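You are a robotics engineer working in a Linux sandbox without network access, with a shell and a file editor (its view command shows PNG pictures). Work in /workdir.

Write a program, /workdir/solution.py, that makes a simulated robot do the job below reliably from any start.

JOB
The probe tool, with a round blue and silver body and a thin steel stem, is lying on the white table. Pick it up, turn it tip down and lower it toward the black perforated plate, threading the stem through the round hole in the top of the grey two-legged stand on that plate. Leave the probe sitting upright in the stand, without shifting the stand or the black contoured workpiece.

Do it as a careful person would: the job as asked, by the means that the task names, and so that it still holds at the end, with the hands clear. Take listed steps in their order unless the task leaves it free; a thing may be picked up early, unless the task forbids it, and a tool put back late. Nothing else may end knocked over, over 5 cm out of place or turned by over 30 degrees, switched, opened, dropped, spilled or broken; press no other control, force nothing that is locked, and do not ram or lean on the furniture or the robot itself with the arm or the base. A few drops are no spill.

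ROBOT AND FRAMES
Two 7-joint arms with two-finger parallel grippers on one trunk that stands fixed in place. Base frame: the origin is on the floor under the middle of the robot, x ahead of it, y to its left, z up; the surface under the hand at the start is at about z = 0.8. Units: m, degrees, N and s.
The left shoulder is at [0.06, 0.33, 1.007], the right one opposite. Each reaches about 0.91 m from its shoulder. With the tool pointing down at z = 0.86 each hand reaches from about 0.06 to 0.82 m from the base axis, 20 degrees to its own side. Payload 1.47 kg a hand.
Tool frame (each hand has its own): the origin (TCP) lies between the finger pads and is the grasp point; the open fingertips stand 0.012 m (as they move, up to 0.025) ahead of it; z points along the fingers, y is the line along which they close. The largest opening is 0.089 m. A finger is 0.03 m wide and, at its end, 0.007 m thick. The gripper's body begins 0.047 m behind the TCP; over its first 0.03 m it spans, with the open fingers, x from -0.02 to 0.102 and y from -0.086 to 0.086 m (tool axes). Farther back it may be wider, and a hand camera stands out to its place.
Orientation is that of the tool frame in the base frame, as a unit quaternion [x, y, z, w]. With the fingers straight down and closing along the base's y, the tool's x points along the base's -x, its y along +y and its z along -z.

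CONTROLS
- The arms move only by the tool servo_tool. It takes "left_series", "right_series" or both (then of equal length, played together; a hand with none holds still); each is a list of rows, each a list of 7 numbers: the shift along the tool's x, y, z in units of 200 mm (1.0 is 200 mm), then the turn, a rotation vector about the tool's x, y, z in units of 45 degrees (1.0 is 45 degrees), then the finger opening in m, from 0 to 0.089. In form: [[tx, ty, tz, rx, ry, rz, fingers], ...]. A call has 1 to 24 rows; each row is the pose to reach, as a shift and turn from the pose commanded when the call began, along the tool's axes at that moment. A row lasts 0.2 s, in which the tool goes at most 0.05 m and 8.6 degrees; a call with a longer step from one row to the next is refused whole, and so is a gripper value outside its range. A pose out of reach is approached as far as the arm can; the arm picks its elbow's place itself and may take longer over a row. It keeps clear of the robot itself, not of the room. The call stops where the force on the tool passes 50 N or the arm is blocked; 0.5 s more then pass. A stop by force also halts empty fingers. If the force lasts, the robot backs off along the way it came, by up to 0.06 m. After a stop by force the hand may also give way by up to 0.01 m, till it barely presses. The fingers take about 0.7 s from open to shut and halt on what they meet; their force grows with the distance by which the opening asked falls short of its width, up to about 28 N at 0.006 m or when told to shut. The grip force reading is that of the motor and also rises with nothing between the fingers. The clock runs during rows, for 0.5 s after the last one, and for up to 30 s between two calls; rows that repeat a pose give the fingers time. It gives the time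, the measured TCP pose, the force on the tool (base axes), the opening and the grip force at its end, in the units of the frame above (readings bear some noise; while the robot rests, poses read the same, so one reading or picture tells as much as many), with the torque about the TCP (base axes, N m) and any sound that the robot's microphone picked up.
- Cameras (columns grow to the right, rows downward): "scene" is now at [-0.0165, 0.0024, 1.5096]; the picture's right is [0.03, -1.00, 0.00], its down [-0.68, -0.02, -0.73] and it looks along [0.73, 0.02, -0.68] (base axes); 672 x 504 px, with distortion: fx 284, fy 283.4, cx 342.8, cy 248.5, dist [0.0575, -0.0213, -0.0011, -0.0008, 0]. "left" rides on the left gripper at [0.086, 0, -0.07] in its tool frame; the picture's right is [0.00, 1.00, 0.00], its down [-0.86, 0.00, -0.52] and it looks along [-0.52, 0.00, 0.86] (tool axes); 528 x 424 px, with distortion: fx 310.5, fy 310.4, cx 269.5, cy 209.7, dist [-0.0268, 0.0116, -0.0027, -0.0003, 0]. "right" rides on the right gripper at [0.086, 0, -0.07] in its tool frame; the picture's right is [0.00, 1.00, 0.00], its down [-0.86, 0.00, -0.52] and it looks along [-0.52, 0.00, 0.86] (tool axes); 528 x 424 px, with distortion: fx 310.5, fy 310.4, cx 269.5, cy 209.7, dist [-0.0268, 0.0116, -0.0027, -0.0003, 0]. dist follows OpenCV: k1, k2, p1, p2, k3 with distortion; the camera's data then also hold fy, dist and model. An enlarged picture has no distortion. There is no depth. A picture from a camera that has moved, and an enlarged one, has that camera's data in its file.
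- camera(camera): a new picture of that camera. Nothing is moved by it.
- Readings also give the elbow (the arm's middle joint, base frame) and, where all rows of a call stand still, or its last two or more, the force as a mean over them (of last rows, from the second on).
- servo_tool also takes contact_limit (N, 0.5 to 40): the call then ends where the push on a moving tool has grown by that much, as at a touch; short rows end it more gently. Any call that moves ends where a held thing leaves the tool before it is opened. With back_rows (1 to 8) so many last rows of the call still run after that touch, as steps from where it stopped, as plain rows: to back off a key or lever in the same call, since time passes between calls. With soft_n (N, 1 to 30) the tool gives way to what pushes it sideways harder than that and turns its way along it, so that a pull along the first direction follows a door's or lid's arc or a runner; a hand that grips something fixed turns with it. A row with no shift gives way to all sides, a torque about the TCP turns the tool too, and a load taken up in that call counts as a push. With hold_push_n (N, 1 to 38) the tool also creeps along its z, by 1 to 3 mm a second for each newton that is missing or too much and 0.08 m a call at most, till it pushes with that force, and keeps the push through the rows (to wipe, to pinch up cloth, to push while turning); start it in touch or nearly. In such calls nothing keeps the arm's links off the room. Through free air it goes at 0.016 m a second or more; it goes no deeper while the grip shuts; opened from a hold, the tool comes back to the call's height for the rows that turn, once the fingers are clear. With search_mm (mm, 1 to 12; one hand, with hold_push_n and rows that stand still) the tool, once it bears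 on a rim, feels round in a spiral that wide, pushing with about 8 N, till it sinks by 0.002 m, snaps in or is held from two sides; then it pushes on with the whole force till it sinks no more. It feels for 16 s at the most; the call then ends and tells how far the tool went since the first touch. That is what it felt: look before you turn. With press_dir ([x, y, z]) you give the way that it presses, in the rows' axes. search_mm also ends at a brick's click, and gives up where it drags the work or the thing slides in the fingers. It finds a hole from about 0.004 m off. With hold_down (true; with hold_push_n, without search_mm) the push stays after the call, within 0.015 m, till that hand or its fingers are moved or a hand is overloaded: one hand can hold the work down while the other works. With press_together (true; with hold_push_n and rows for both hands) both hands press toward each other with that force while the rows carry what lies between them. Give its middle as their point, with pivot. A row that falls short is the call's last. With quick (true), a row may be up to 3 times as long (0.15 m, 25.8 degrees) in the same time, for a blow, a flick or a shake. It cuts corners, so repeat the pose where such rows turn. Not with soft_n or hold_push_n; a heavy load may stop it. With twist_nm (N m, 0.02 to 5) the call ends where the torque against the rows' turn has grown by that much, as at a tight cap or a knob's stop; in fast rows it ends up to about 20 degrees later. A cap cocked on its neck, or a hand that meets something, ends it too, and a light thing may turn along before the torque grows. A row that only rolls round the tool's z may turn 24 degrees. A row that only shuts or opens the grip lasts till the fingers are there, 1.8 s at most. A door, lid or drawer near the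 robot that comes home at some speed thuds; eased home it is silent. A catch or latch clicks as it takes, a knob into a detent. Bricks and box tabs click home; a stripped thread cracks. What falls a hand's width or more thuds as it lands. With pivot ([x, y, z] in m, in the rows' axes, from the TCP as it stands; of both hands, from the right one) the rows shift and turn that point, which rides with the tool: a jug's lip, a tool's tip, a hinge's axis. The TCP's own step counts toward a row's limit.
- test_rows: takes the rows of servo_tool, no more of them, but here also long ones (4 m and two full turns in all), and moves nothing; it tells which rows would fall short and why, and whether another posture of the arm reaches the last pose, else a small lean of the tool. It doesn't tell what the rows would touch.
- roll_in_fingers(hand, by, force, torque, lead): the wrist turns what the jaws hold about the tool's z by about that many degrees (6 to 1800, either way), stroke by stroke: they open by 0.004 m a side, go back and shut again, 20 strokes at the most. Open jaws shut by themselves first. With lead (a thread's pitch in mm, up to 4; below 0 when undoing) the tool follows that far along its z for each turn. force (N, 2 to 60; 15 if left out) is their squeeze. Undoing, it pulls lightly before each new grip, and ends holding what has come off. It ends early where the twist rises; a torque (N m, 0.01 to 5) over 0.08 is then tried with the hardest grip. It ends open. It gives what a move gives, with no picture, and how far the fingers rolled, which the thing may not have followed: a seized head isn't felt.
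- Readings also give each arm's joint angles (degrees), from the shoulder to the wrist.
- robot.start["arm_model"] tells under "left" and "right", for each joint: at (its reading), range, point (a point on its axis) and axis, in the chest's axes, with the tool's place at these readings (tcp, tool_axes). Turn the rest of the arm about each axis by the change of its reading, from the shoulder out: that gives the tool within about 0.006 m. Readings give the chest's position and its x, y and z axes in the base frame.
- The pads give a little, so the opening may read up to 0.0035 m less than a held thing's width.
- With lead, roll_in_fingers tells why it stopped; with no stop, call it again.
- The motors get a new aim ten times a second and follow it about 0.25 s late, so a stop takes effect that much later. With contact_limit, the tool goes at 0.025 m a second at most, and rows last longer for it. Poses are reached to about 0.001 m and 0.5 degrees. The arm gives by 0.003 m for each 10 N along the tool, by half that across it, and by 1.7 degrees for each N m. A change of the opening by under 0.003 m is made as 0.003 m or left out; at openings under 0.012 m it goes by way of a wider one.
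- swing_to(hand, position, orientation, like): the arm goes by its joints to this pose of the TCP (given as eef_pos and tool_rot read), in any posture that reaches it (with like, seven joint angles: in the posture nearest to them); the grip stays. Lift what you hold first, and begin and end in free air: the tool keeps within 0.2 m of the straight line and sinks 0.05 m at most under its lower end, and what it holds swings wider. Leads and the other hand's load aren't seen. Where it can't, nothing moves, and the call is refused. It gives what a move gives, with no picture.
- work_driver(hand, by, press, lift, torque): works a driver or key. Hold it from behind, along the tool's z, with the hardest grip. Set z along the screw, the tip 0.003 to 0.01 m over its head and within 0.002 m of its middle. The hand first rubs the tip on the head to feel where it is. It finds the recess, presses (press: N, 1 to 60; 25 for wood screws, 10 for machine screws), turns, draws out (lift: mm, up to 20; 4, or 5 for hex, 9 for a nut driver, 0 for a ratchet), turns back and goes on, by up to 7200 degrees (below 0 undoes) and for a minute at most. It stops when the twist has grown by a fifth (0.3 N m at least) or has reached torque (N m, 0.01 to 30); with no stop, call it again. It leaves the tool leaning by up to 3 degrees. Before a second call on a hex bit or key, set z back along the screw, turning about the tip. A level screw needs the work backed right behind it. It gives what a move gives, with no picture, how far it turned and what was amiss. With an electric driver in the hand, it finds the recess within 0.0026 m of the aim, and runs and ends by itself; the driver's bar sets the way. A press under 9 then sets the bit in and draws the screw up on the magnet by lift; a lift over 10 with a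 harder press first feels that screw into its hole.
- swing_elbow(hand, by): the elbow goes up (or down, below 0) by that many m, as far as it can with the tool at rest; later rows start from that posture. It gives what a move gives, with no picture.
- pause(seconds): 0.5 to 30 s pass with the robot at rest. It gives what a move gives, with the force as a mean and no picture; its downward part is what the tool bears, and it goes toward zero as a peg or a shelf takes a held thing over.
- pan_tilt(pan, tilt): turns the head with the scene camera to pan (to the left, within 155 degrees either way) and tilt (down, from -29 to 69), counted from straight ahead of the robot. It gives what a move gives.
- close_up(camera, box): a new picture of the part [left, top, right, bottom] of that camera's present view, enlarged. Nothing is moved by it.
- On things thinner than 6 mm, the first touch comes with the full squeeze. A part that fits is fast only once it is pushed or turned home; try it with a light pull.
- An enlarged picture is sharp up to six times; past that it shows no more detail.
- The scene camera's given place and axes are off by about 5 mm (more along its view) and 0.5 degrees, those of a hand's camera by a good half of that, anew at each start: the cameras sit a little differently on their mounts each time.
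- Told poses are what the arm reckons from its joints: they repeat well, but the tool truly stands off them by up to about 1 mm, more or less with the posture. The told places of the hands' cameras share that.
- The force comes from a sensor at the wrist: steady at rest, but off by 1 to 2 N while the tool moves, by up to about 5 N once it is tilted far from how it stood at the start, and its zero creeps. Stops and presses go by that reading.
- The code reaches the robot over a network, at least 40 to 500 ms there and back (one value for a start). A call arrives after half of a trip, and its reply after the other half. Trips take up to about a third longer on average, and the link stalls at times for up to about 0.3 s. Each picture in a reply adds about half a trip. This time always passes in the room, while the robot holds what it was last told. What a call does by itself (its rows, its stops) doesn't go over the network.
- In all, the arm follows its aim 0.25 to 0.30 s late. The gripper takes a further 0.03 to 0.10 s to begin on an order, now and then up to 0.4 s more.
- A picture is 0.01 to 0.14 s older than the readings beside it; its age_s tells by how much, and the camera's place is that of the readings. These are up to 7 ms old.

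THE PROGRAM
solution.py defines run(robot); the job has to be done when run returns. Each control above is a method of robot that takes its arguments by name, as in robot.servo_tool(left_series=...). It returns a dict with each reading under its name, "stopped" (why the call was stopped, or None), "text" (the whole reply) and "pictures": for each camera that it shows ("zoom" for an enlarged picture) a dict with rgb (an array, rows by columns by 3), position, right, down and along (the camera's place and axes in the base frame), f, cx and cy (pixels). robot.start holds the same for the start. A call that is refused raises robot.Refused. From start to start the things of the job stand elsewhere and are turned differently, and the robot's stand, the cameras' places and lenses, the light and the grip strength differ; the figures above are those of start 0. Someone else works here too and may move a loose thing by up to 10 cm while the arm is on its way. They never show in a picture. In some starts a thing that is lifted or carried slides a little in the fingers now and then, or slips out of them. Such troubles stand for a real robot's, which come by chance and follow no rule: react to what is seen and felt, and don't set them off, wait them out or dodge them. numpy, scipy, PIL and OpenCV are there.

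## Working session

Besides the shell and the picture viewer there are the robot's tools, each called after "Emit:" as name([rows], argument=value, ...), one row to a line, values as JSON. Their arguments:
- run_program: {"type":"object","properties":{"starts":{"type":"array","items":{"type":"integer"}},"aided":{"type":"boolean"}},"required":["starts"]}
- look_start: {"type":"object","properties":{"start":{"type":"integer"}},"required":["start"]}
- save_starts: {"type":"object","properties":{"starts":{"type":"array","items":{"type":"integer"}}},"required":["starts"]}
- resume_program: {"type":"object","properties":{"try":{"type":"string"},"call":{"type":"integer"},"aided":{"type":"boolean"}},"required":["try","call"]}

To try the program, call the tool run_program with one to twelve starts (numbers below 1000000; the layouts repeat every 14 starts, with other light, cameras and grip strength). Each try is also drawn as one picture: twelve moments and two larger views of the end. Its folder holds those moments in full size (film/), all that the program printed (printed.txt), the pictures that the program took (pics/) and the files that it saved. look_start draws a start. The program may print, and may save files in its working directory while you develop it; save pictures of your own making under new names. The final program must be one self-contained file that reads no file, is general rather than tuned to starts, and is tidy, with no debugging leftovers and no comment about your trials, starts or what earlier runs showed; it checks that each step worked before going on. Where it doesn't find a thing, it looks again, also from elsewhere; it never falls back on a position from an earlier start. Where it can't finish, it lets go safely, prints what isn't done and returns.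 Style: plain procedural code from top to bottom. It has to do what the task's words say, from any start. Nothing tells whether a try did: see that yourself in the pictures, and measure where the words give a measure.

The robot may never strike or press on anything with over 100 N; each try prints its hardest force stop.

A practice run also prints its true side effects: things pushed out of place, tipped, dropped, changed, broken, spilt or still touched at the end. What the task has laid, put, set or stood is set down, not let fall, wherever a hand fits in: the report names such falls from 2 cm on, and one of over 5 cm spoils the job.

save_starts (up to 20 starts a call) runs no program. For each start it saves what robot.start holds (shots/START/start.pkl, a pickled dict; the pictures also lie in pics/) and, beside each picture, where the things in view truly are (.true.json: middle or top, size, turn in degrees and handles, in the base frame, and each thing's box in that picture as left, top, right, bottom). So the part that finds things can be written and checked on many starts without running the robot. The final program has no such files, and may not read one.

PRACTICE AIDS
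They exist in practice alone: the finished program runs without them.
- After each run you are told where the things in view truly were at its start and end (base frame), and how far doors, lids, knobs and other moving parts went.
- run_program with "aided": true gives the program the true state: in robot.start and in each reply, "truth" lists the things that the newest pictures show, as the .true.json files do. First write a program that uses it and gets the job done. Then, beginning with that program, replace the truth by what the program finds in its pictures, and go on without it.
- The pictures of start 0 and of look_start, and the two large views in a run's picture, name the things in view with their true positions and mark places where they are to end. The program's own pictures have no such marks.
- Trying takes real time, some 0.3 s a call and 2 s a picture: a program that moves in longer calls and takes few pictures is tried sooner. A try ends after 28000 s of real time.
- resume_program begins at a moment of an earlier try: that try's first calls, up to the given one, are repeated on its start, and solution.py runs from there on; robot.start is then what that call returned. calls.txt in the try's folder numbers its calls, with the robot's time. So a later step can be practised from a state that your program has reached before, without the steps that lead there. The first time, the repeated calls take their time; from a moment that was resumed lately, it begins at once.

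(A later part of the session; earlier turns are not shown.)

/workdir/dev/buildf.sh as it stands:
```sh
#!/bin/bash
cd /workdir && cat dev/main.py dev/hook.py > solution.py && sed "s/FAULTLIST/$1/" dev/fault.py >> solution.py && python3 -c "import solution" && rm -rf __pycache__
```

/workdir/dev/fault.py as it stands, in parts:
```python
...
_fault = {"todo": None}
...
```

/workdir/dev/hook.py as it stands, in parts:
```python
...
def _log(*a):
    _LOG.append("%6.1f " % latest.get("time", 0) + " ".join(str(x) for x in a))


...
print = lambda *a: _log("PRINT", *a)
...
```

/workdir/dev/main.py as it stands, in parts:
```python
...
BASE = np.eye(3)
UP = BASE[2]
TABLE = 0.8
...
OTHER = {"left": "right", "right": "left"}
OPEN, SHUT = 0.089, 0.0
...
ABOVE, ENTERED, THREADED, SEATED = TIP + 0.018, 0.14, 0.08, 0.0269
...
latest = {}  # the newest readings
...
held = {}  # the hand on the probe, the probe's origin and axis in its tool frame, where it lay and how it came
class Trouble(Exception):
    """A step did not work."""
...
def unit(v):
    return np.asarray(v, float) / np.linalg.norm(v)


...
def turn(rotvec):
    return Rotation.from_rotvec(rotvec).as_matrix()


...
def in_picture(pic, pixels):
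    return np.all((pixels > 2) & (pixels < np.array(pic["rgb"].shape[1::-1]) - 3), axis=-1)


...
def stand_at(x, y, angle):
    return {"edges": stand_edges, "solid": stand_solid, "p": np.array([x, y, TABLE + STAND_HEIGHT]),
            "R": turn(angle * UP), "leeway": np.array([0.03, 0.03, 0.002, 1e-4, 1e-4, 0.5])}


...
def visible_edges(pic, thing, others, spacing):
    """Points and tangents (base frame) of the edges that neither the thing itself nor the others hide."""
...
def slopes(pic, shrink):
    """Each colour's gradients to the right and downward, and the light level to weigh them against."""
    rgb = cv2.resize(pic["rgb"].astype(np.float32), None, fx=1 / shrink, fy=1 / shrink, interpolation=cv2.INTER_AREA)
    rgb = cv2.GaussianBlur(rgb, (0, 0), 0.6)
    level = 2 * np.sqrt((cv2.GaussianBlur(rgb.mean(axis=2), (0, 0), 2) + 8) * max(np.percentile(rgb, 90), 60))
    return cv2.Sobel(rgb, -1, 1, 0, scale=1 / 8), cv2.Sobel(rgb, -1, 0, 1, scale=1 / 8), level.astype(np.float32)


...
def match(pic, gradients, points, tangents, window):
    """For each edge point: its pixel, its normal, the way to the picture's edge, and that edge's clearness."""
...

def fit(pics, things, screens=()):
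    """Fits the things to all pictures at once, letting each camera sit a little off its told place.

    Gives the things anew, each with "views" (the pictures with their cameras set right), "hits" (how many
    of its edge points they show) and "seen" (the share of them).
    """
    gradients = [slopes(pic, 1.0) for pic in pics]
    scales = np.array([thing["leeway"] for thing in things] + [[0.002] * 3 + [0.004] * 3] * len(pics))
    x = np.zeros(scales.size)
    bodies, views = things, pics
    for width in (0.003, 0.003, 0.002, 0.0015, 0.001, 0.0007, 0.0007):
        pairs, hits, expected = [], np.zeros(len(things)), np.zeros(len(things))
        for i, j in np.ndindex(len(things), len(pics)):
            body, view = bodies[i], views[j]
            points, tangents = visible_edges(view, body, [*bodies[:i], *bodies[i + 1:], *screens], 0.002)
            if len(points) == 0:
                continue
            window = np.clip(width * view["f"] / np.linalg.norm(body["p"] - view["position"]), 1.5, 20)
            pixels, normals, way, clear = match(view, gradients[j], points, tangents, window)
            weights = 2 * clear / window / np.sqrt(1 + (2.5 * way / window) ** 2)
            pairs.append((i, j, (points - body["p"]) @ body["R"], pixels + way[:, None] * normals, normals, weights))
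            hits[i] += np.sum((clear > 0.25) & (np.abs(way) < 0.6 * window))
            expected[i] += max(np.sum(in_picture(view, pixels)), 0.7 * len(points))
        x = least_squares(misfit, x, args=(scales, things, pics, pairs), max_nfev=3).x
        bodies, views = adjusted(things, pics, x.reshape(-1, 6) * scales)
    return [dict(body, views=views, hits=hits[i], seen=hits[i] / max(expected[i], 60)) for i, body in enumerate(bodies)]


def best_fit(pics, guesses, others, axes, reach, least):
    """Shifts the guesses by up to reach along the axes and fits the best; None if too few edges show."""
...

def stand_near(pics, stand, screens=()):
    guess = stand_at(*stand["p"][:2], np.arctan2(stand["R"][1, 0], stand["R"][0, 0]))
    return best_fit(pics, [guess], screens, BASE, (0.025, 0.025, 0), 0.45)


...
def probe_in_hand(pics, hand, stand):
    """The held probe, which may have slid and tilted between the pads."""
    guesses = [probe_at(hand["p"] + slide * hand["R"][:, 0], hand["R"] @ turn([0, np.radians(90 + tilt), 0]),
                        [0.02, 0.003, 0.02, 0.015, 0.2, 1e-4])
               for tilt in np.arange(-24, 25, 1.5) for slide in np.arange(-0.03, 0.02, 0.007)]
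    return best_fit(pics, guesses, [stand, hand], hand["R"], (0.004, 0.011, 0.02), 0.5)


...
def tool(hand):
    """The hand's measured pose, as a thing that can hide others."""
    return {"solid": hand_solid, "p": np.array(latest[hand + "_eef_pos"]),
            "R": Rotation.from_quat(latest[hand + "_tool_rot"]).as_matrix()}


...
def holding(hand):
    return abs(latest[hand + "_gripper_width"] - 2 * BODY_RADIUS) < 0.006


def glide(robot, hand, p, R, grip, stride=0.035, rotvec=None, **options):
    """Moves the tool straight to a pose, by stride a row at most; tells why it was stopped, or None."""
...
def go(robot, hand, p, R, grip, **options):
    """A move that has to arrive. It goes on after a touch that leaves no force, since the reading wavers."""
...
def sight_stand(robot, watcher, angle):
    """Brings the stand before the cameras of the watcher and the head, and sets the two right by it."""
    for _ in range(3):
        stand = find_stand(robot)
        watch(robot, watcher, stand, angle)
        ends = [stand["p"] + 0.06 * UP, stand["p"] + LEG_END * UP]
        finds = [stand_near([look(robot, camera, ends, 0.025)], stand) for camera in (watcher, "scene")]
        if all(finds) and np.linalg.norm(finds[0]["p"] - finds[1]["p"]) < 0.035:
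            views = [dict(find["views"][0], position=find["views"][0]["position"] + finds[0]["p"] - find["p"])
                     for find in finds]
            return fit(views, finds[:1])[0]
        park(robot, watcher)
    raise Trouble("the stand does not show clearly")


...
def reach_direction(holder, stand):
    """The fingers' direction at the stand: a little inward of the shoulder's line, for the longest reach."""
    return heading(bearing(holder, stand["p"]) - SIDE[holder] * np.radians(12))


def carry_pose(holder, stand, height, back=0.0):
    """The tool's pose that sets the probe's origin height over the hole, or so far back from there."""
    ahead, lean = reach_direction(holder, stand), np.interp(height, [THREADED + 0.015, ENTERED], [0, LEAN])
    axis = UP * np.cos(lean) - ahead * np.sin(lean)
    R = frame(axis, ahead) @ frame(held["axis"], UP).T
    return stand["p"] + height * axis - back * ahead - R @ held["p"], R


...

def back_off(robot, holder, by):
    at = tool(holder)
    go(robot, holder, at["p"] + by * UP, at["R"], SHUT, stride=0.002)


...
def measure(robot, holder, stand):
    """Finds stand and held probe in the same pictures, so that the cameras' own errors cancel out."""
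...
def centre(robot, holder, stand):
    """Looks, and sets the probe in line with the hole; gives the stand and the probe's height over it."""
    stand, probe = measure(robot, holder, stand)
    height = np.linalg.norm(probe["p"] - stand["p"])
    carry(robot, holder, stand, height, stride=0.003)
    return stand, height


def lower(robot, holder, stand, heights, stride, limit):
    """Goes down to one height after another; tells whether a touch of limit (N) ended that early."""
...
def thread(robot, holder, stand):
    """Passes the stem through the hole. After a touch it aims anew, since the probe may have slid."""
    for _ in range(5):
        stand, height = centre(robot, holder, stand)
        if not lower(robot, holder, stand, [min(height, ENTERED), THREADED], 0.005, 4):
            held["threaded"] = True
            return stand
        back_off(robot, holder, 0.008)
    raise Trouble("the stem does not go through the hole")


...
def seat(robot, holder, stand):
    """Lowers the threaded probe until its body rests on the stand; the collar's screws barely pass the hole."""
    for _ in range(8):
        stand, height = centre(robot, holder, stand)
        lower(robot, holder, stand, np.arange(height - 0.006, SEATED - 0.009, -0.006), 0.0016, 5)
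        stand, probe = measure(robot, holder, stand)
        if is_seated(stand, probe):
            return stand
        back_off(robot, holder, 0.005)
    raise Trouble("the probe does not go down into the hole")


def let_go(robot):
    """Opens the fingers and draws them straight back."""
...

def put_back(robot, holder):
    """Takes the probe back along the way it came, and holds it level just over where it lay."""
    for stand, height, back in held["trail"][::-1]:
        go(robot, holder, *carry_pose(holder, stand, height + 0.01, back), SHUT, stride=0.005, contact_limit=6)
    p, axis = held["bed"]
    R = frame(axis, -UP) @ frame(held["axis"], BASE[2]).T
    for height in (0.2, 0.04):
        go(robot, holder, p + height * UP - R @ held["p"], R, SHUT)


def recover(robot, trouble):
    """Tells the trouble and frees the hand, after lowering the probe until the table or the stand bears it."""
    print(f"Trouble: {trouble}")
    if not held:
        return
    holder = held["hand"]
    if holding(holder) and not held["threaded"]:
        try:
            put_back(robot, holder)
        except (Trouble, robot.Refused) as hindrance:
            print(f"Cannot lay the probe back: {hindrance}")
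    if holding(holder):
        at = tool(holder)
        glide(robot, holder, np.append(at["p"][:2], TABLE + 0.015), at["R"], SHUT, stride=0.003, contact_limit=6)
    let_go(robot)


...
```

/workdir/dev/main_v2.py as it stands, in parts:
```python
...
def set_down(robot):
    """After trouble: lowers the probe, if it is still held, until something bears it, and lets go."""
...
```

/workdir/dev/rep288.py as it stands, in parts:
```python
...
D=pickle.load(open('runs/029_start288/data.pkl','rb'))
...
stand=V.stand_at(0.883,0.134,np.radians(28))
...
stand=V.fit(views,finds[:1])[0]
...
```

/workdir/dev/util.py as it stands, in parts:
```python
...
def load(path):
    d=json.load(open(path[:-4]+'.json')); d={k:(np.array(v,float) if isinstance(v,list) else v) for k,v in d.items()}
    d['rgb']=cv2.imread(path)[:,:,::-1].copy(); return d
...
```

```bash
cd /workdir; export OMP_NUM_THREADS=1 OPENBLAS_NUM_THREADS=1; python3 - <<'E'
s=open('dev/main.py').read()
old='''def stand_near(pics, stand, screens=()):
    guess = stand_at(*stand["p"][:2], np.arctan2(stand["R"][1, 0], stand["R"][0, 0]))
    return best_fit(pics, [guess], screens, BASE, (0.025, 0.025, 0), 0.45)
'''
new='''def stand_near(pics, stand, screens=()):
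    return best_fit(pics, [stand], screens, BASE, (0.025, 0.025, 0), 0.45)
'''
assert old in s
open('dev/main.py','w').write(s.replace(old,new))
E
cat > dev/replay.py <<'E'
# replay.py module scale seed runs... : sight_stand + measure on stored pictures, with extra camera errors
import sys,glob,pickle,numpy as np,importlib,multiprocessing as mp,zlib
sys.path.insert(0,'dev')
V=importlib.import_module(sys.argv[1]); scale=float(sys.argv[2]); seed=int(sys.argv[3])
np.set_printoptions(precision=1,suppress=True,linewidth=200)
def share(view,thing,others):
    P,T=V.visible_edges(view,thing,others,0.002)
    if not len(P): return 0,0
    w=np.clip(0.0007*view['f']/np.linalg.norm(thing['p']-view['position']),1.5,20)
    px,n,way,clear=V.match(view,V.slopes(view,1.0),P,T,w)
    return int(np.sum((clear>0.25)&(np.abs(way)<0.6*w))),int(V.in_picture(view,px).sum())
def one(f):
    name=f.split('/')[1]; D=pickle.load(open(f,'rb')); rng=np.random.default_rng([seed,zlib.crc32(name.encode())])
    err={}
    for c,(a,b) in dict(scene=(0.003,0.3),left=(0.002,0.2),right=(0.002,0.2)).items():
        err[c]=(rng.normal(size=3)*a*scale,V.turn(np.radians(rng.normal(size=3)*b*scale)))
    def pic(k):
        t,p,S=D[k]; d,R=err[t.split('_')[-1]]
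        return dict(p,position=np.array(p['position'])+d,**{a:R@np.array(p[a]) for a in ('right','down','along')})
    tags=[t[3:] for t,_,_ in D]
    ks=[k for k,t in enumerate(tags) if t.startswith('sight_stand') and not t.endswith('scene')]
    if not ks or not any(t.startswith('measure') for t in tags): return []
    k=ks[0]
    while not tags[k+2].startswith('measure'):
        ks=ks[1:]
        if not ks: return []
        k=ks[0]
    watcher=tags[k].split('_')[-1]; holder=V.OTHER[watcher]
    cur=[k-1]
    def look(robot,camera,points,margin):
        for j in range(cur[0],cur[0]+3):
            if j<len(tags) and tags[j].endswith(camera): cur[0]=j+1; return pic(j)
        raise V.Trouble('no picture')
    def stop(*a): raise V.Trouble('retry wanted')
    V.look=look; V.turn_head=lambda *a:None; V.watch=lambda *a:None; V.park=stop; V.back_off=stop
    V.latest.update(D[k][2]); V.held.clear(); V.held.update(hand=holder,p=np.zeros(3),axis=V.BASE[0])
    out=[]
    try: stand=V.sight_stand(None,watcher,40)
    except V.Trouble as e: return [dict(name=name,k=k,fail='sight '+str(e))]
    z0=stand['p'][2]; k+=2
    while k+1<len(tags) and tags[k].startswith('measure'):
        cur[0]=k; S=D[k+1][2]; V.latest.update(S)
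        try: stand,probe=V.measure(None,holder,stand)
        except V.Trouble as e:
            out.append(dict(name=name,k=k,fail=str(e))); k+=2; continue
        hand=V.tool(holder); rel=probe['p']-stand['p']
        o=dict(name=name,k=k,fail=None,rel=rel,z0=z0,held=V.held['p'].copy(),ax=probe['R'][:,2],seen=(stand['seen'],probe['seen']),
               sh=[share(v,t,[u,hand]) for t,u in ((stand,probe),(probe,stand)) for v in stand['views']])
        T={t['name']:t for t in S.get('truth') or []}
        if all(n in T for n in ('probe tool','probe roller','probe stand')):
            c=np.array(T['probe tool']['centre']); a=V.unit(c-np.array(T['probe roller']['centre'])); s=T['probe stand']['centre']
            o['err']=rel-(c+0.075*a-[s[0],s[1],0.98])
        out.append(o); k+=2
    return out
if __name__=='__main__':
    fs=sorted(f for r in sys.argv[4:] for f in glob.glob('runs/%s*/data.pkl'%r))
    with mp.Pool(2) as P: R=[o for l in P.map(one,fs,1) for o in l]
    pickle.dump(R,open('/tmp/replay_%s_%s_%s.pkl'%tuple(sys.argv[1:4]),'wb'))
    print(len(fs),'runs',len(R),'measures')
    for o in R:
        if o['fail']: print('FAIL',o['name'],o['k'],o['fail'])
E
(time python3 dev/replay.py main 0 0 012 013 017 018 019 021 023 025 027 029) 2>&1 | tail -20; python3 dev/rep288.py main | tail -13
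```

```text
88 runs 342 measures

real	7m26.751s
user	14m36.873s
sys	0m1.789s
sight [881.1 133.7 983.5] 0.9205508474576272 [array([ 776.9, -162.7, 1120.5]), array([ -23.2,    0.2, 1515. ])]
32 stand [881.3 134.2 983.4] 0.88 27.977361296326155 [array([ 777.1, -162.6, 1120.6]), array([ -23.4,    0.1, 1515. ])]
   joint [881.2 134.5 983.5] 0.89 0.82 rel [-113.9   52.5  196.4] held [3.3 0.7 4.9] [array([ 777.1, -162.6, 1121.1]), array([ -23.4,    0.3, 1514.4])]
37 stand [881.7 134.2 983.5] 0.89 27.948071190189875 [array([ 777.2, -162.4, 1120.8]), array([ -23.4,    0.1, 1514.7])]
   joint [881.6 134.5 983.5] 0.89 0.82 rel [-18.4  10.9 192.8] held [-0.9  2.3 -7. ] [array([ 777.2, -162.4, 1121. ]), array([ -23.4,    0.2, 1514.5])]
44 stand [881.7 134.1 983.7] 0.90 27.95268469395036 [array([ 777.4, -162.3, 1120.9]), array([ -23.5,    0.1, 1514.5])]
   joint [881.1 134.3 983.9] 0.91 0.84 rel [ 7.1 -5.  76.8] held [3.1 0.6 4.5] [array([ 777. , -162.5, 1121.2]), array([ -23.1,    0.4, 1513.9])]
53 stand [882.  134.2 983.8] 0.87 27.960744270209158 [array([ 777.4, -162.3, 1120.8]), array([ -23.6,    0.1, 1514.4])]
   joint [882.1 134.3 983.9] 0.92 0.85 rel [ 1.5  1.7 58.1] held [2.8 0.7 5.4] [array([ 777.6, -162.2, 1121.1]), array([ -23.7,    0.1, 1514. ])]
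63 stand [882.7 134.2 983.9] 0.85 27.94776192582931 [array([ 778. , -162.1, 1120.7]), array([ -24.1,    0. , 1514.4])]
   joint [882.1 134.3 984. ] 0.91 0.85 rel [ 0.7  2.9 58.4] held [ 3.  -0.1  5.2] [array([ 777.4, -162.1, 1121.2]), array([ -23.5,    0. , 1513.8])]
72 stand [882.2 134.7 984.1] 0.86 28.15875399486535 [array([ 777.7, -162.3, 1121. ]), array([ -23.8,    0.2, 1513.9])]
   joint [882.5 135.  983.9] 0.90 0.82 rel [ 2.   8.5 64.4] held [ 3.  -0.1  5.3] [array([ 777.7, -162.2, 1121.2]), array([ -23.8,    0.1, 1513.9])]
```

```bash
cd /workdir; export OMP_NUM_THREADS=1 OPENBLAS_NUM_THREADS=1; cat > dev/rstat.py <<'E'
import sys,pickle,numpy as np
np.set_printoptions(precision=2,suppress=True,linewidth=200)
B={(o['name'],o['k']):o for o in pickle.load(open('/tmp/replay_main_0_0.pkl','rb')) if not o['fail']}
for f in sys.argv[1:]:
    A=pickle.load(open('/tmp/replay_%s.pkl'%f,'rb')); R=[o for o in A if not o['fail']]
    print(f,len(R),'ok',len(A)-len(R),'failed')
    q=[0,1,5,50,95,99,100]
    for i,n in enumerate(('stand/watcher','stand/head','probe/watcher','probe/head')):
        print(' ',n,'share',np.percentile([o['sh'][i][0]/max(o['sh'][i][1],1) for o in R],q),'hits',np.percentile([o['sh'][i][0] for o in R],q))
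    print('  z0',np.percentile([o['z0']*1000 for o in R],q),'held y',np.percentile([o['held'][1]*1000 for o in R],q))
    E=[np.linalg.norm(o['err'][:2])*1000 for o in R if 'err' in o]; print('  err xy',np.percentile(E,q))
    d=[(np.linalg.norm(o['rel']-B[o['name'],o['k']]['rel'])*1000,o) for o in R if (o['name'],o['k']) in B]
    print('  vs base',np.percentile([a for a,_ in d],q))
    for a,o in sorted(d,key=lambda t:-t[0])[:8]:
        if a>1.5: print('   ',o['name'],o['k'],'%.1f'%a,o['rel']*1000,o['sh'],'y %.1f'%(o['held'][1]*1000))
E
python3 dev/rstat.py main_0_0; python3 dev/replay.py main 1.0 1 012 013 017 018 019 021 023 025 027 029; python3 dev/rstat.py main_1.0_1
```

```text
main_0_0 342 ok 0 failed
  stand/watcher share [0.69 0.74 0.77 0.85 0.94 0.95 0.96] hits [147.   169.05 192.05 360.5  417.85 430.59 443.  ]
  stand/head share [0.75 0.81 0.84 0.92 0.98 1.   1.  ] hits [ 49.    53.41  62.05 330.5  409.   417.59 422.  ]
  probe/watcher share [0.64 0.67 0.71 0.8  0.85 0.87 0.88] hits [130.   138.41 149.05 182.   212.95 231.   236.  ]
  probe/head share [0.59 0.69 0.77 0.87 0.91 0.93 0.97] hits [ 53.    69.82  84.   129.   145.   155.18 158.  ]
  z0 [976.78 976.78 978.47 980.53 982.41 983.13 983.15] held y [-7.98 -7.55 -5.55 -0.17  6.71 10.67 11.42]
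  err xy [0.06 0.11 0.29 1.17 2.09 2.28 2.74]
  vs base [0. 0. 0. 0. 0. 0. 0.]
88 runs 339 measures
FAIL 023_start71 6 sight retry wanted
main_1.0_1 338 ok 1 failed
  stand/watcher share [0.69 0.74 0.77 0.85 0.94 0.95 0.96] hits [144.   164.37 187.   360.   417.15 430.63 444.  ]
  stand/head share [0.75 0.8  0.84 0.92 0.99 1.   1.  ] hits [ 50.    52.    62.   330.5  408.15 417.63 422.  ]
  probe/watcher share [0.62 0.67 0.71 0.79 0.85 0.87 0.89] hits [134.   137.74 149.   182.5  212.3  228.   235.  ]
  probe/head share [0.66 0.72 0.77 0.87 0.91 0.93 0.97] hits [ 52.    67.59  84.85 130.   146.   150.63 156.  ]
  z0 [975.68 975.86 977.87 980.74 983.12 983.93 984.06] held y [-9.44 -8.87 -7.48  0.02  7.18 12.3  12.9 ]
  err xy [0.07 0.14 0.33 1.17 2.14 2.39 2.82]
  vs base [0.   0.   0.01 0.04 0.58 0.98 2.49]
    018_start1001 14 2.5 [-0.86 -0.57 56.69] [(318, 362), (109, 112), (141, 229), (149, 161)] y 2.7
```

```bash
cd /workdir; export OMP_NUM_THREADS=1 OPENBLAS_NUM_THREADS=1; python3 - <<'E'
import pickle,numpy as np,sys,glob
np.set_printoptions(precision=1,suppress=True,linewidth=200)
R=pickle.load(open('/tmp/replay_main_0_0.pkl','rb'))
first={}
for o in R: first.setdefault(o['name'],o)
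for o in sorted(first.values(),key=lambda o:-abs(o['held'][1]))[:8]: print(o['name'],o['held']*1000,'z0 %.1f'%(o['z0']*1000))
print(np.percentile([abs(o['held'][1])*1000 for o in first.values()],[50,75,90,95]))
sys.path.insert(0,'dev'); import main as V
import re
out=[]
for n in first:
    L=open('runs/%s/log.txt'%n).read()
    a=[np.array(m.split(),float) for m in re.findall(r'find_stand \[([^\]]*)\]',L)]; b=[np.array(m.split(),float) for m in re.findall(r'sight_stand \[([^\]]*)\]',L)]
    if a and b: out.append((np.linalg.norm(a[1]-b[0]),n,a[1]-b[0]))
for o in sorted(out,key=lambda o:-o[0])[:8]: print(o)
print(np.std([o[2] for o in out],axis=0))
E
```

```text
021_start40 [ 1.9 11.4 -1.9] z0 980.7
025_start40 [ 2.1 11.3 -3.4] z0 980.7
019_start40 [ 0.8 10.1 -3. ] z0 980.6
023_start75 [3.  8.2 4. ] z0 983.1
013_start46 [-6.7  8.1  7. ] z0 979.6
017_start57 [ 1.5 -7.9 -0.8] z0 978.9
018_start250003 [ 6.1 -7.1  2.1] z0 982.2
018_start904561 [-2.5  6.7  3.5] z0 980.1
[2.9 4.5 5.8 8. ]
(np.float64(20.43599765120363), '017_start57', array([ -6.5, -19.3,   1.7]))
(np.float64(16.120794025109266), '012_start37', array([ -9.2, -13.2,   1. ]))
(np.float64(15.91414465184978), '021_start37', array([ -9.3, -12.9,   0.6]))
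(np.float64(15.860012610335493), '019_start37', array([ -9.2, -12.9,   0.7]))
(np.float64(15.366522052826374), '023_start75', array([ 4.3, 14.2, -4. ]))
(np.float64(14.893287078412188), '017_start56', array([ 7.4, 12.7, -2.4]))
(np.float64(14.544414735560895), '021_start31', array([11.7,  8.3, -2.4]))
(np.float64(14.350609743143279), '023_start66', array([ 8.7, 11.3, -1.6]))
[5.9 7.2 1.5]
```

```bash
cd /workdir; export OMP_NUM_THREADS=1 OPENBLAS_NUM_THREADS=1; grep "measure rel\|sight_stand \[" runs/017_start64/log.txt | cut -c1-150; python3 - <<'E'
s=open('dev/main.py').read()
def rep(old,new):
    global s
    assert s.count(old)==1,old
    s=s.replace(old,new)
rep('''def fit(pics, things, screens=()):
    """Fits the things to all pictures at once, letting each camera sit a little off its told place.

    Gives the things anew, each with "views" (the pictures with their cameras set right), "hits" (how many
    of its edge points they show) and "seen" (the share of them).
    """''','''def share_seen(counts):
    """The share of a thing's edge points that the pictures bear out, all together or the worst one alone."""
    hits, framed, unhidden = counts.T
    return min(hits.sum() / max(framed.sum(), 0.7 * unhidden.sum(), 60), np.min((hits + 10) / (framed + 10)))


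def fit(pics, things, screens=()):
    """Fits the things to all pictures at once, letting each camera sit a little off its told place.

    Gives the things anew, each with "views" (the pictures with their cameras set right), "hits" (how many
    of its edge points they show) and "seen" (the share of them).
    """''')
rep('''        pairs, hits, expected = [], np.zeros(len(things)), np.zeros(len(things))
''','''        pairs, counts = [], np.zeros((len(things), len(pics), 3))
''')
rep('''            hits[i] += np.sum((clear > 0.25) & (np.abs(way) < 0.6 * window))
            expected[i] += max(np.sum(in_picture(view, pixels)), 0.7 * len(points))
''','''            hits = (clear > 0.25) & (np.abs(way) < 0.6 * window)
            counts[i, j] = hits.sum(), in_picture(view, pixels).sum(), len(points)
''')
rep('''    return [dict(body, views=views, hits=hits[i], seen=hits[i] / max(expected[i], 60)) for i, body in enumerate(bodies)]
''','''    return [dict(body, views=views, hits=own[:, 0].sum(), seen=share_seen(own)) for body, own in zip(bodies, counts)]
''')
rep('''    return best_fit(pics, [stand], screens, BASE, (0.025, 0.025, 0), 0.45)
''','''    return best_fit(pics, [stand], screens, BASE, (0.045, 0.045, 0), 0.5)
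''')
rep('''hand["R"], (0.004, 0.011, 0.02), 0.5)''','''hand["R"], (0.004, 0.02, 0.02), 0.5)''')
rep('''finds[1]["p"]) < 0.035:''','''finds[1]["p"]) < 0.06:''')
open('dev/main.py','w').write(s)
# variant with the old fault, to see that the per-camera check notices it
open('dev/main_bug.py','w').write(s.replace('''    return best_fit(pics, [stand], screens, BASE, (0.045, 0.045, 0), 0.5)''','''    guess = stand_at(*stand["p"][:2], np.arctan2(stand["R"][1, 0], stand["R"][0, 0]))
    return best_fit(pics, [guess], screens, BASE, (0.045, 0.045, 0), 0.0)''').replace("(0.004, 0.02, 0.02), 0.5)","(0.004, 0.02, 0.02), 0.0)"))
E
python3 dev/rep288.py main_bug | grep joint | cut -c1-100;  python3 dev/rep288.py main | grep joint | cut -c1-100
```

```text
   joint [881.6 134.9 981.9] 0.29 0.74 rel [-114.3   49.5  197. ] held [2.2 3.  5.9] [array([ 778.3,
   joint [885.7 128.4 979.6] 0.31 0.35 rel [-26.1  16.  194.9] held [ -2.2   4.8 -10. ] [array([ 775
   joint [880.6 136.2 979.8] 0.40 0.29 rel [ 5.8 -7.9 77.9] held [0.1 2.2 3.5] [array([ 775.5, -161.
   joint [880.9 136.  980.5] 0.55 0.32 rel [ 0.4 -1.1 59. ] held [0.2 2.7 3.9] [array([ 775.1, -160.
   joint [881.2 135.7 980.4] 0.48 0.42 rel [-0.2 -0.  59.2] held [0.2 2.2 4.5] [array([ 775.1, -160.
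   joint [881.  136.8 980.5] 0.46 0.31 rel [ 0.3  2.6 65.6] held [0.7 5.  4.3] [array([ 774.5, -160.
   joint [881.2 134.5 983.5] 0.86 0.77 rel [-113.9   52.5  196.4] held [3.3 0.7 4.9] [array([ 777.1,
   joint [881.6 134.5 983.5] 0.87 0.76 rel [-18.4  10.9 192.8] held [-0.9  2.3 -7. ] [array([ 777.2,
   joint [881.1 134.3 983.9] 0.89 0.83 rel [ 7.1 -5.  76.8] held [3.1 0.6 4.5] [array([ 777. , -162.
   joint [882.1 134.3 983.9] 0.92 0.85 rel [ 1.5  1.7 58.1] held [2.8 0.7 5.4] [array([ 777.6, -162.
   joint [882.1 134.3 984. ] 0.91 0.84 rel [ 0.7  2.9 58.4] held [ 3.  -0.1  5.2] [array([ 777.4, -1
   joint [882.5 135.  983.9] 0.88 0.82 rel [ 2.   8.5 64.4] held [ 3.  -0.1  5.3] [array([ 777.7, -1grep: runs/017_start64/log.txt: No such file or directory
```

```bash
cd /workdir; export OMP_NUM_THREADS=1 OPENBLAS_NUM_THREADS=1; python3 - <<'E'
s=open('dev/main.py').read()
def rep(old,new):
    global s
    assert s.count(old)==1,old
    s=s.replace(old,new)
rep('''def back_off(robot, holder, by):
    at = tool(holder)
    go(robot, holder, at["p"] + by * UP, at["R"], SHUT, stride=0.002)
''','''def back_off(robot, holder, by, **options):
    at = tool(holder)
    go(robot, holder, at["p"] + by * UP, at["R"], SHUT, stride=0.002, **options)
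''')
rep('''    for _ in range(8):
        stand, height = centre''','''    for _ in range(5):
        stand, height = centre''')
rep('''def put_back(robot, holder):
    """Takes the probe back along the way it came, and holds it level just over where it lay."""
    for stand, height, back in held["trail"][::-1]:
        go(robot, holder, *carry_pose(holder, stand, height + 0.01, back), SHUT, stride=0.005, contact_limit=6)
''','''def set_down(robot, holder):
    """Lowers the probe, if it is still held, until something bears it."""
    if holding(holder):
        at = tool(holder)
        glide(robot, holder, np.append(at["p"][:2], TABLE + 0.015), at["R"], SHUT, stride=0.003, contact_limit=6)


def sinks_home(robot, holder):
    """Lowers the threaded probe by feel alone; tells whether it went as deep as its seat."""
    set_down(robot, holder)
    at, stand = tool(holder), held["trail"][-1][0]
    return (at["p"] + at["R"] @ held["p"] - stand["p"])[2] < SEATED + 0.005


def put_back(robot, holder):
    """Takes the probe back along the way it came, and holds it level just over where it lay."""
    if held["threaded"]:
        back_off(robot, holder, 0.004)
        back_off(robot, holder, 0.045, contact_limit=4)
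    for stand, height, back in held["trail"][::-1]:
        p, R = carry_pose(holder, stand, max(height, ENTERED) + 0.01, back)
        go(robot, holder, p, R, SHUT, stride=0.005, contact_limit=6)
''')
rep('''    if holding(holder) and not held["threaded"]:
        try:
            put_back(robot, holder)
        except (Trouble, robot.Refused) as hindrance:
            print(f"Cannot lay the probe back: {hindrance}")
    if holding(holder):
        at = tool(holder)
        glide(robot, holder, np.append(at["p"][:2], TABLE + 0.015), at["R"], SHUT, stride=0.003, contact_limit=6)
    let_go(robot)
''','''    if holding(holder) and not (held["threaded"] and sinks_home(robot, holder)):
        try:
            put_back(robot, holder)
        except (Trouble, robot.Refused) as hindrance:
            print(f"Cannot lay the probe back: {hindrance}")
        set_down(robot, holder)
    let_go(robot)
''')
rep('''after lowering the probe until the table or the stand bears it."""''','''after lowering the probe into its seat or back onto the table."""''')
open('dev/main.py','w').write(s)
E
cat dev/buildf.sh; cat dev/fault*.py; cat dev/sumf.py
```

```text
#!/bin/bash
cd /workdir && cat dev/main.py dev/hook.py > solution.py && sed "s/FAULTLIST/$1/" dev/fault.py >> solution.py && python3 -c "import solution" && rm -rf __pycache__


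# ==== fault injection (practice only)
_FAULTS = FAULTLIST
_fault = {"todo": None}


def _drop(robot, hand):
    robot.servo_tool(**{hand + "_series": [[0, 0, 0, 0, 0, 0, 0.075]] * 4})
    latest.update(robot.servo_tool(**{hand + "_series": [[0, 0, 0, 0, 0, 0, 0.0]] * 4}))
    raise Trouble("the probe is not in the fingers")


def _maybe(robot, where):
    f = _fault["todo"]
    if f and f[1] == where:
        _fault["todo"] = None
        _log("FAULT", f)
        if f[0] == "drop":
            _drop(robot, held["hand"])
        if f[0] == "slide":
            held["p"] = held["p"] + np.array(f[2])
            at = tool(held["hand"])
            glide(robot, held["hand"], at["p"] - at["R"] @ np.array(f[2]), at["R"], SHUT)
            return
        raise Trouble("injected")


_carry, _pick, _lower, _run2 = carry, pick_up, lower, run


def carry(robot, *a, **k):
    _carry(robot, *a, **k)
    _maybe(robot, len(held["trail"]))


def pick_up(robot, *a):
    _pick(robot, *a)
    _maybe(robot, 0)


def lower(robot, holder, stand, heights, *a):
    if len(heights) == 2 and heights[1] == THREADED:
        if _lower(robot, holder, stand, heights[:1], *a):
            return True
        _maybe(robot, "entered")
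        return _lower(robot, holder, stand, heights[1:], *a)
    out = _lower(robot, holder, stand, heights, *a)
    _maybe(robot, "touch")
    return out


def run(robot):
    key = int(round(abs(robot.start["left_eef_pos"][0] + robot.start["right_eef_pos"][2]) * 1e4))
    _fault["todo"] = _FAULTS[key % len(_FAULTS)]
    _run2(robot)
import sys,glob,re
for d in sorted(glob.glob('runs/%s_*'%sys.argv[1]),key=lambda d:int(d.split('start')[-1])):
    L=open(d+'/log.txt').read().split('\n')
    print('==',d.split('start')[-1])
    for l in L:
        if any(k in l for k in ('FAULT','PRINT','CRASH','probe_in_stand [','find_probe [','sight_stand [')+tuple(sys.argv[2:])): print('  ',re.sub(r'\s+',' ',l)[:150])
```

```bash
cd /workdir; export OMP_NUM_THREADS=1 OPENBLAS_NUM_THREADS=1; python3 - <<'E'
s=open('dev/fault.py').read()
s=s.replace('''def run(robot):
''','''_measure, _recover = measure, recover


def measure(robot, holder, stand):
    f = _fault["todo"]
    if f and f[0] == "blind" and held["threaded"]:
        raise Trouble("injected blindness")
    stand, probe = _measure(robot, holder, stand)
    if f and f[0] == "bias":
        bias = np.array([f[2][0], f[2][1], 0.0])
        held["p"] = held["p"] - bias @ tool(holder)["R"]
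        probe = dict(probe, p=probe["p"] - bias)
    return stand, probe


def recover(robot, trouble):
    _log("FAULT was", _fault["todo"])
    _fault["todo"] = None
    _recover(robot, trouble)


def run(robot):
''')
open('dev/fault.py','w').write(s)
E
bash dev/buildf.sh '[("bias",None,[0,0.007]),("bias",None,[0.006,0]),("blind",None),("bias",None,[-0.005,-0.003]),("bias",None,[0.0,-0.0035]),("bias",None,[-0.003,0.002])]'
```

```text
(no output)
```

Emit:
run_program(starts=[288,64,22,36,3,5,11,27], aided=true)

```text
start 288: the program ran to its end; ended at 93 s after 44 calls; force stops 0; side effects: none; picture: runs/034_start288/film.png
truly, at the start (base frame, m): probe tool middle [0.392, 0.0, 0.832], turned -90.0 degrees; probe stand middle [0.883, 0.134, 0.898], turned 28.0 degrees; black contour workpiece middle [0.87, 0.32, 0.836], turned -89.0 degrees; probe power button middle [0.466, 0.0, 0.865], slid to -0.0 (shut 0.0, open 0.002); probe roller middle [0.305, 0.0, 0.832], turned to -0.0 degrees (shut 0.0, open 360.0)
truly, at the end (base frame, m): probe tool middle [0.882, 0.134, 0.931], turned -115.0 degrees; probe stand middle [0.883, 0.134, 0.898], turned 28.0 degrees; black contour workpiece middle [0.87, 0.32, 0.836], turned -89.0 degrees
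truly, parts that move: probe power button slides from 0 (shut) to 2 (open) mm: -0 at the start, -0 to -0 on the way, -0 at the end; probe roller turns from 0 (shut) to 360 (open) degrees: -0 at the start, -0.3 to -0 on the way, -0.3 at the end

start 64: the program ran to its end; ended at 254 s after 159 calls; force stops 0; side effects: none; picture: runs/034_start64/film.png
truly, at the start (base frame, m): probe tool middle [0.392, 0.0, 0.832], turned -90.0 degrees; probe stand middle [0.883, 0.134, 0.898], turned 28.0 degrees; black contour workpiece middle [0.87, 0.32, 0.836], turned -89.0 degrees; probe power button middle [0.466, 0.0, 0.865], slid to -0.0 (shut 0.0, open 0.002); probe roller middle [0.305, 0.0, 0.832], turned to -0.0 degrees (shut 0.0, open 360.0)
truly, at the end (base frame, m): probe tool middle [0.883, 0.134, 0.931], turned -115.0 degrees; probe stand middle [0.883, 0.134, 0.898], turned 28.0 degrees; black contour workpiece middle [0.87, 0.32, 0.836], turned -89.0 degrees
truly, parts that move: probe power button slides from 0 (shut) to 2 (open) mm: -0 at the start, -0 to -0 on the way, -0 at the end; probe roller turns from 0 (shut) to 360 (open) degrees: -0 at the start, -1.2 to 0.1 on the way, -1.2 at the end

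start 22: the program ran to its end; ended at 260 s after 157 calls; force stops 0; side effects: none; picture: runs/034_start22/film.png
truly, at the start (base frame, m): probe tool middle [0.392, 0.0, 0.832], turned -90.0 degrees; probe stand middle [0.883, 0.134, 0.898], turned 28.0 degrees; black contour workpiece middle [0.87, 0.32, 0.836], turned -89.0 degrees; probe power button middle [0.466, 0.0, 0.865], slid to -0.0 (shut 0.0, open 0.002); probe roller middle [0.305, 0.0, 0.832], turned to -0.0 degrees (shut 0.0, open 360.0)
truly, at the end (base frame, m): probe tool middle [0.883, 0.134, 0.931], turned -116.0 degrees; probe stand middle [0.883, 0.134, 0.898], turned 28.0 degrees; black contour workpiece middle [0.87, 0.32, 0.836], turned -89.0 degrees
truly, parts that move: probe power button slides from 0 (shut) to 2 (open) mm: -0 at the start, -0 to -0 on the way, -0 at the end; probe roller turns from 0 (shut) to 360 (open) degrees: -0 at the start, -0.8 to -0 on the way, -0.8 at the end

start 36: the program ran to its end; ended at 251 s after 160 calls; force stops 0; side effects: none; picture: runs/034_start36/film.png
truly, at the start (base frame, m): probe tool middle [0.392, 0.0, 0.832], turned -90.0 degrees; probe stand middle [0.883, 0.134, 0.898], turned 28.0 degrees; black contour workpiece middle [0.87, 0.32, 0.836], turned -89.0 degrees; probe power button middle [0.466, 0.0, 0.865], slid to -0.0 (shut 0.0, open 0.002); probe roller middle [0.305, 0.0, 0.832], turned to -0.0 degrees (shut 0.0, open 360.0)
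truly, at the end (base frame, m): probe tool middle [0.883, 0.133, 0.931], turned -116.0 degrees; probe stand middle [0.883, 0.133, 0.898], turned 29.0 degrees; black contour workpiece middle [0.87, 0.32, 0.836], turned -89.0 degrees
truly, parts that move: probe power button slides from 0 (shut) to 2 (open) mm: -0 at the start, -0 to -0 on the way, -0 at the end; probe roller turns from 0 (shut) to 360 (open) degrees: -0 at the start, -0 to 0.8 on the way, 0.6 at the end

start 3: the program ran to its end; ended at 275 s after 158 calls; force stops 0; side effects: none; picture: runs/034_start3/film.png
truly, at the start (base frame, m): probe tool middle [0.391, -0.05, 0.832], turned -90.0 degrees; probe stand middle [0.852, 0.086, 0.898], turned 78.0 degrees; black contour workpiece middle [0.87, 0.27, 0.836], turned -89.0 degrees
truly, at the end (base frame, m): probe tool middle [0.852, 0.086, 0.931], turned -119.0 degrees; probe stand middle [0.852, 0.086, 0.898], turned 78.0 degrees; black contour workpiece middle [0.87, 0.27, 0.836], turned -89.0 degrees
truly, parts that move: probe power button slides from 0 (shut) to 2 (open) mm: -0 at the start, -0 to -0 on the way, -0 at the end; probe roller turns from 0 (shut) to 360 (open) degrees: -0 at the start, -0 to 0.2 on the way, 0.1 at the end

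start 5: the program ran to its end; ended at 310 s after 159 calls; force stops 0; side effects: none; picture: runs/034_start5/film.png
truly, at the start (base frame, m): probe tool middle [0.392, -0.05, 0.832], turned -90.0 degrees; probe stand middle [0.847, 0.084, 0.898], turned 12.0 degrees; black contour workpiece middle [0.87, 0.27, 0.836], turned -89.0 degrees; probe power button middle [0.466, -0.05, 0.865], slid to -0.0 (shut 0.0, open 0.002); probe roller middle [0.305, -0.05, 0.832], turned to -0.0 degrees (shut 0.0, open 360.0)
truly, at the end (base frame, m): probe tool middle [0.846, 0.084, 0.931], turned -120.0 degrees; probe stand middle [0.847, 0.084, 0.898], turned 12.0 degrees; black contour workpiece middle [0.87, 0.27, 0.836], turned -89.0 degrees
truly, parts that move: probe power button slides from 0 (shut) to 2 (open) mm: -0 at the start, -0 to -0 on the way, -0 at the end; probe roller turns from 0 (shut) to 360 (open) degrees: -0 at the start, -0 to 0.5 on the way, 0.5 at the end

start 11: the program ran to its end; ended at 322 s after 161 calls; force stops 0; side effects: none; picture: runs/034_start11/film.png
truly, at the start (base frame, m): probe tool middle [0.392, 0.0, 0.832], turned -90.0 degrees; probe stand middle [0.816, 0.138, 0.898], turned -134.0 degrees; black contour workpiece middle [0.87, 0.32, 0.836], turned -89.0 degrees; probe power button middle [0.466, 0.0, 0.865], slid to -0.0 (shut 0.0, open 0.002); probe roller middle [0.305, 0.0, 0.832], turned to -0.0 degrees (shut 0.0, open 360.0)
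truly, at the end (base frame, m): probe tool middle [0.816, 0.138, 0.931], turned -116.0 degrees; probe stand middle [0.816, 0.138, 0.898], turned -134.0 degrees; black contour workpiece middle [0.87, 0.32, 0.836], turned -89.0 degrees
truly, parts that move: probe power button slides from 0 (shut) to 2 (open) mm: -0 at the start, -0 to -0 on the way, -0 at the end; probe roller turns from 0 (shut) to 360 (open) degrees: -0 at the start, -1 to 0.2 on the way, -1 at the end

start 27: the program ran to its end; ended at 276 s after 160 calls; force stops 0; side effects: none; picture: runs/034_start27/film.png
truly, at the start (base frame, m): probe tool middle [0.391, -0.05, 0.832], turned -90.0 degrees; probe stand middle [0.904, 0.091, 0.898], turned -167.0 degrees; black contour workpiece middle [0.87, 0.27, 0.836], turned -89.0 degrees; probe power button middle [0.466, -0.05, 0.865], slid to -0.0 (shut 0.0, open 0.002); probe roller middle [0.305, -0.05, 0.832], turned to -0.0 degrees (shut 0.0, open 360.0)
truly, at the end (base frame, m): probe tool middle [0.903, 0.09, 0.931], turned -118.0 degrees; probe stand middle [0.904, 0.091, 0.898], turned -167.0 degrees; black contour workpiece middle [0.87, 0.27, 0.836], turned -89.0 degrees
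truly, parts that move: probe power button slides from 0 (shut) to 2 (open) mm: -0 at the start, -0 to -0 on the way, -0 at the end; probe roller turns from 0 (shut) to 360 (open) degrees: -0 at the start, -1.5 to -0 on the way, -1.5 at the end
```

```bash
cd /workdir; python3 dev/sumf.py 034 touched | grep -v "find_probe\|sight_stand"
```

```text
== 3
    71.3 lower touched
    83.8 lower touched
    95.4 lower touched
    105.9 lower touched
    118.9 lower touched
    123.2 FAULT was ('bias', None, [0.006, 0])
    123.2 PRINT Trouble: the probe does not go down into the hole
    173.7 FAULT was None
    173.7 PRINT Trouble: the probe is not seen upright in the stand
    255.9 lower touched
    268.2 probe_in_stand [ 854.5 81.5 1009.4] seen 0.86 ax [ -0.1 -0. 100. ] rel [-0. 1. 26.3]
    268.2 PRINT Done: the probe sits upright in the stand.
== 5
    80.5 lower touched
    94.0 lower touched
    107.5 lower touched
    120.8 lower touched
    132.7 lower touched
    138.2 FAULT was ('bias', None, [0, 0.007])
    138.2 PRINT Trouble: the probe does not go down into the hole
    193.8 FAULT was None
    193.8 PRINT Trouble: the probe is not seen upright in the stand
    288.8 lower touched
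    302.2 probe_in_stand [ 850.2 82.5 1008.7] seen 0.84 ax [ -0. 0.1 100. ] rel [-0.1 0.3 26. ]
    302.2 PRINT Done: the probe sits upright in the stand.
== 11
    85.7 lower touched
    100.8 lower touched
    115.3 lower touched
    129.1 lower touched
    142.3 lower touched
    147.2 FAULT was ('bias', None, [0.0, -0.0035])
    147.2 PRINT Trouble: the probe does not go down into the hole
    202.2 FAULT was None
    202.2 PRINT Trouble: the probe is not seen upright in the stand
    300.2 lower touched
    314.4 probe_in_stand [ 818.1 139.1 1008.2] seen 0.77 ax [ 0.2 -0. 100. ] rel [ 0.5 1.5 25.7]
    314.4 PRINT Done: the probe sits upright in the stand.
== 22
    67.0 lower touched
    77.4 lower touched
    89.8 lower touched
    98.9 lower touched
    110.9 lower touched
    115.0 FAULT was ('bias', None, [0, 0.007])
    115.0 PRINT Trouble: the probe does not go down into the hole
    163.8 FAULT was None
    163.8 PRINT Trouble: the probe is not seen upright in the stand
    239.6 lower touched
    252.4 probe_in_stand [ 882. 132.5 1004.7] seen 0.85 ax [ -0. 0. 100.] rel [ 0. 0.4 25.9]
    252.4 PRINT Done: the probe sits upright in the stand.
== 27
    73.5 lower touched
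    84.7 lower touched
    96.1 lower touched
    107.7 lower touched
    119.2 lower touched
    123.2 FAULT was ('bias', None, [-0.005, -0.003])
    123.2 PRINT Trouble: the probe does not go down into the hole
    175.9 FAULT was None
    175.9 PRINT Trouble: the probe is not seen upright in the stand
    257.2 lower touched
    269.5 probe_in_stand [ 908.9 87. 1007.2] seen 0.85 ax [ 0. 0. 100.] rel [-0. -0.6 26.2]
    269.5 PRINT Done: the probe sits upright in the stand.
== 36
    67.5 lower touched
    78.5 lower touched
    88.8 lower touched
    98.6 lower touched
    108.6 lower touched
    113.1 FAULT was ('bias', None, [0.0, -0.0035])
    113.1 PRINT Trouble: the probe does not go down into the hole
    162.8 FAULT was None
    162.8 PRINT Trouble: the probe is not seen upright in the stand
    234.4 lower touched
    245.6 probe_in_stand [ 880.1 131.9 1005.6] seen 0.81 ax [ 0.1 0.1 100. ] rel [-0.3 0.3 26.3]
    245.6 PRINT Done: the probe sits upright in the stand.
== 64
    65.0 lower touched
    75.3 lower touched
    85.6 lower touched
    96.1 lower touched
    106.7 lower touched
    110.6 FAULT was ('bias', None, [0, 0.007])
    110.6 PRINT Trouble: the probe does not go down into the hole
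    160.7 FAULT was None
    160.7 PRINT Trouble: the probe is not seen upright in the stand
    236.1 lower touched
    247.9 probe_in_stand [ 879.7 131.6 1007. ] seen 0.83 ax [ -0.1 0. 100. ] rel [-0.6 0.2 26.4]
    247.9 PRINT Done: the probe sits upright in the stand.
== 288
    69.1 FAULT was ('blind', None)
    69.1 PRINT Trouble: injected blindness
    85.5 probe_in_stand [ 881.6 134.1 1009.4] seen 0.83 ax [ 0.1 0.1 100. ] rel [-0.1 0. 26.4]
    85.5 PRINT Done: the probe sits upright in the stand.
```

```bash
cd /workdir; export OMP_NUM_THREADS=1 OPENBLAS_NUM_THREADS=1; grep "measure rel\|sight_stand \[" runs/023_start64/log.txt | cut -c1-150; python3 - <<'E'
import pickle,numpy as np
np.set_printoptions(precision=1,suppress=True)
for o in pickle.load(open('/tmp/replay_main_0_0.pkl','rb')):
    if o['name']=='023_start64': print(o['rel']*1000,o['sh'])
E
cat dev/main.py dev/hook.py > solution.py; cat >> solution.py <<'E'


_seat = seat
def seat(robot, holder, stand):
    ahead = reach_direction(holder, stand); left = np.cross(UP, ahead)
    for size in (0.0012, 0.002):
        for k in range(8):
            stand, height = centre(robot, holder, stand)
            off = size * (ahead * np.cos(k * np.pi / 4) + left * np.sin(k * np.pi / 4))
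            moved = dict(stand, p=stand["p"] + off)
            go(robot, holder, *carry_pose(holder, moved, 0.07), SHUT, stride=0.003)
            t = lower(robot, holder, moved, [0.062, 0.054, 0.046, 0.038, 0.031], 0.0016, 3)
            stand, probe = measure(robot, holder, stand)
            rel = probe["p"] - stand["p"]
            _log("TEST", size, k * 45, t, np.array([rel @ ahead, rel @ left, rel[2]]) * 1000, "tilt %.1f" % np.degrees(held["axis"][2]))
            back_off(robot, holder, 0.074 - rel[2])
    return _seat(robot, holder, stand)
E
```

```text
  37.4 sight_stand [880.6 131.9 980.6] seen 0.91 ax [ -0.  -0. 100.] elbows [1285.  1143.1]
  40.4 measure rel [-117.6   53.3  194.5] ax [-12.1   5.2] held [0.5 2.3 1.3] [ 0.2 -2.7] seen 0.90 0.84
  48.5 measure rel [-17.9   7.9 190.7] ax [-9.4  4.2] held [-3.1  2.4  1.3] [ 0.1 -2.4] seen 0.86 0.81
  58.0 measure rel [-0.4  0.4 78.7] ax [-0.7 -0.4] held [-2.2  2.5  1. ] [ 0.  -2.6] seen 0.86 0.81
  68.8 measure rel [-0.4 -0.7 56.6] ax [-3.8  1.9] held [-3.3  2.   1.7] [ 0.  -6.4] seen 0.87 0.81
  72.5 measure rel [-0.2 -0.8 60.5] ax [-3.7  1.7] held [-3.   2.4  1. ] [-0.1 -6.6] seen 0.91 0.81
  82.0 measure rel [ 0.2  0.2 37.1] ax [-6.7  3. ] held [-6.6  2.2  1.8] [ -0.1 -13.6] seen 0.89 0.83
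  86.3 measure rel [-0.   0.5 41.2] ax [-6.1  2.8] held [-6.3  2.3  1.6] [ -0.1 -13.7] seen 0.88 0.84
  94.9 measure rel [ 0.3  0.1 26.4] ax [0.  0.1] held [-6.5  2.2  1.3] [ -0.  -13.6] seen 0.89 0.86
[-117.6   53.3  194.5] [(426, 472), (399, 444), (182, 223), (133, 153)]
[-17.9   7.9 190.7] [(392, 468), (384, 435), (158, 208), (132, 150)]
[-0.4  0.4 78.7] [(347, 421), (209, 226), (200, 243), (100, 124)]
[-0.4 -0.7 56.6] [(326, 381), (136, 149), (182, 226), (92, 112)]
[-0.2 -0.8 60.5] [(342, 379), (150, 162), (177, 228), (95, 109)]
[ 0.2  0.2 37.1] [(287, 324), (93, 103), (175, 221), (84, 94)]
[-0.   0.5 41.2] [(302, 346), (111, 121), (174, 213), (91, 103)]
[ 0.3  0.1 26.4] [(218, 245), (88, 99), (187, 225), (129, 141)]
```

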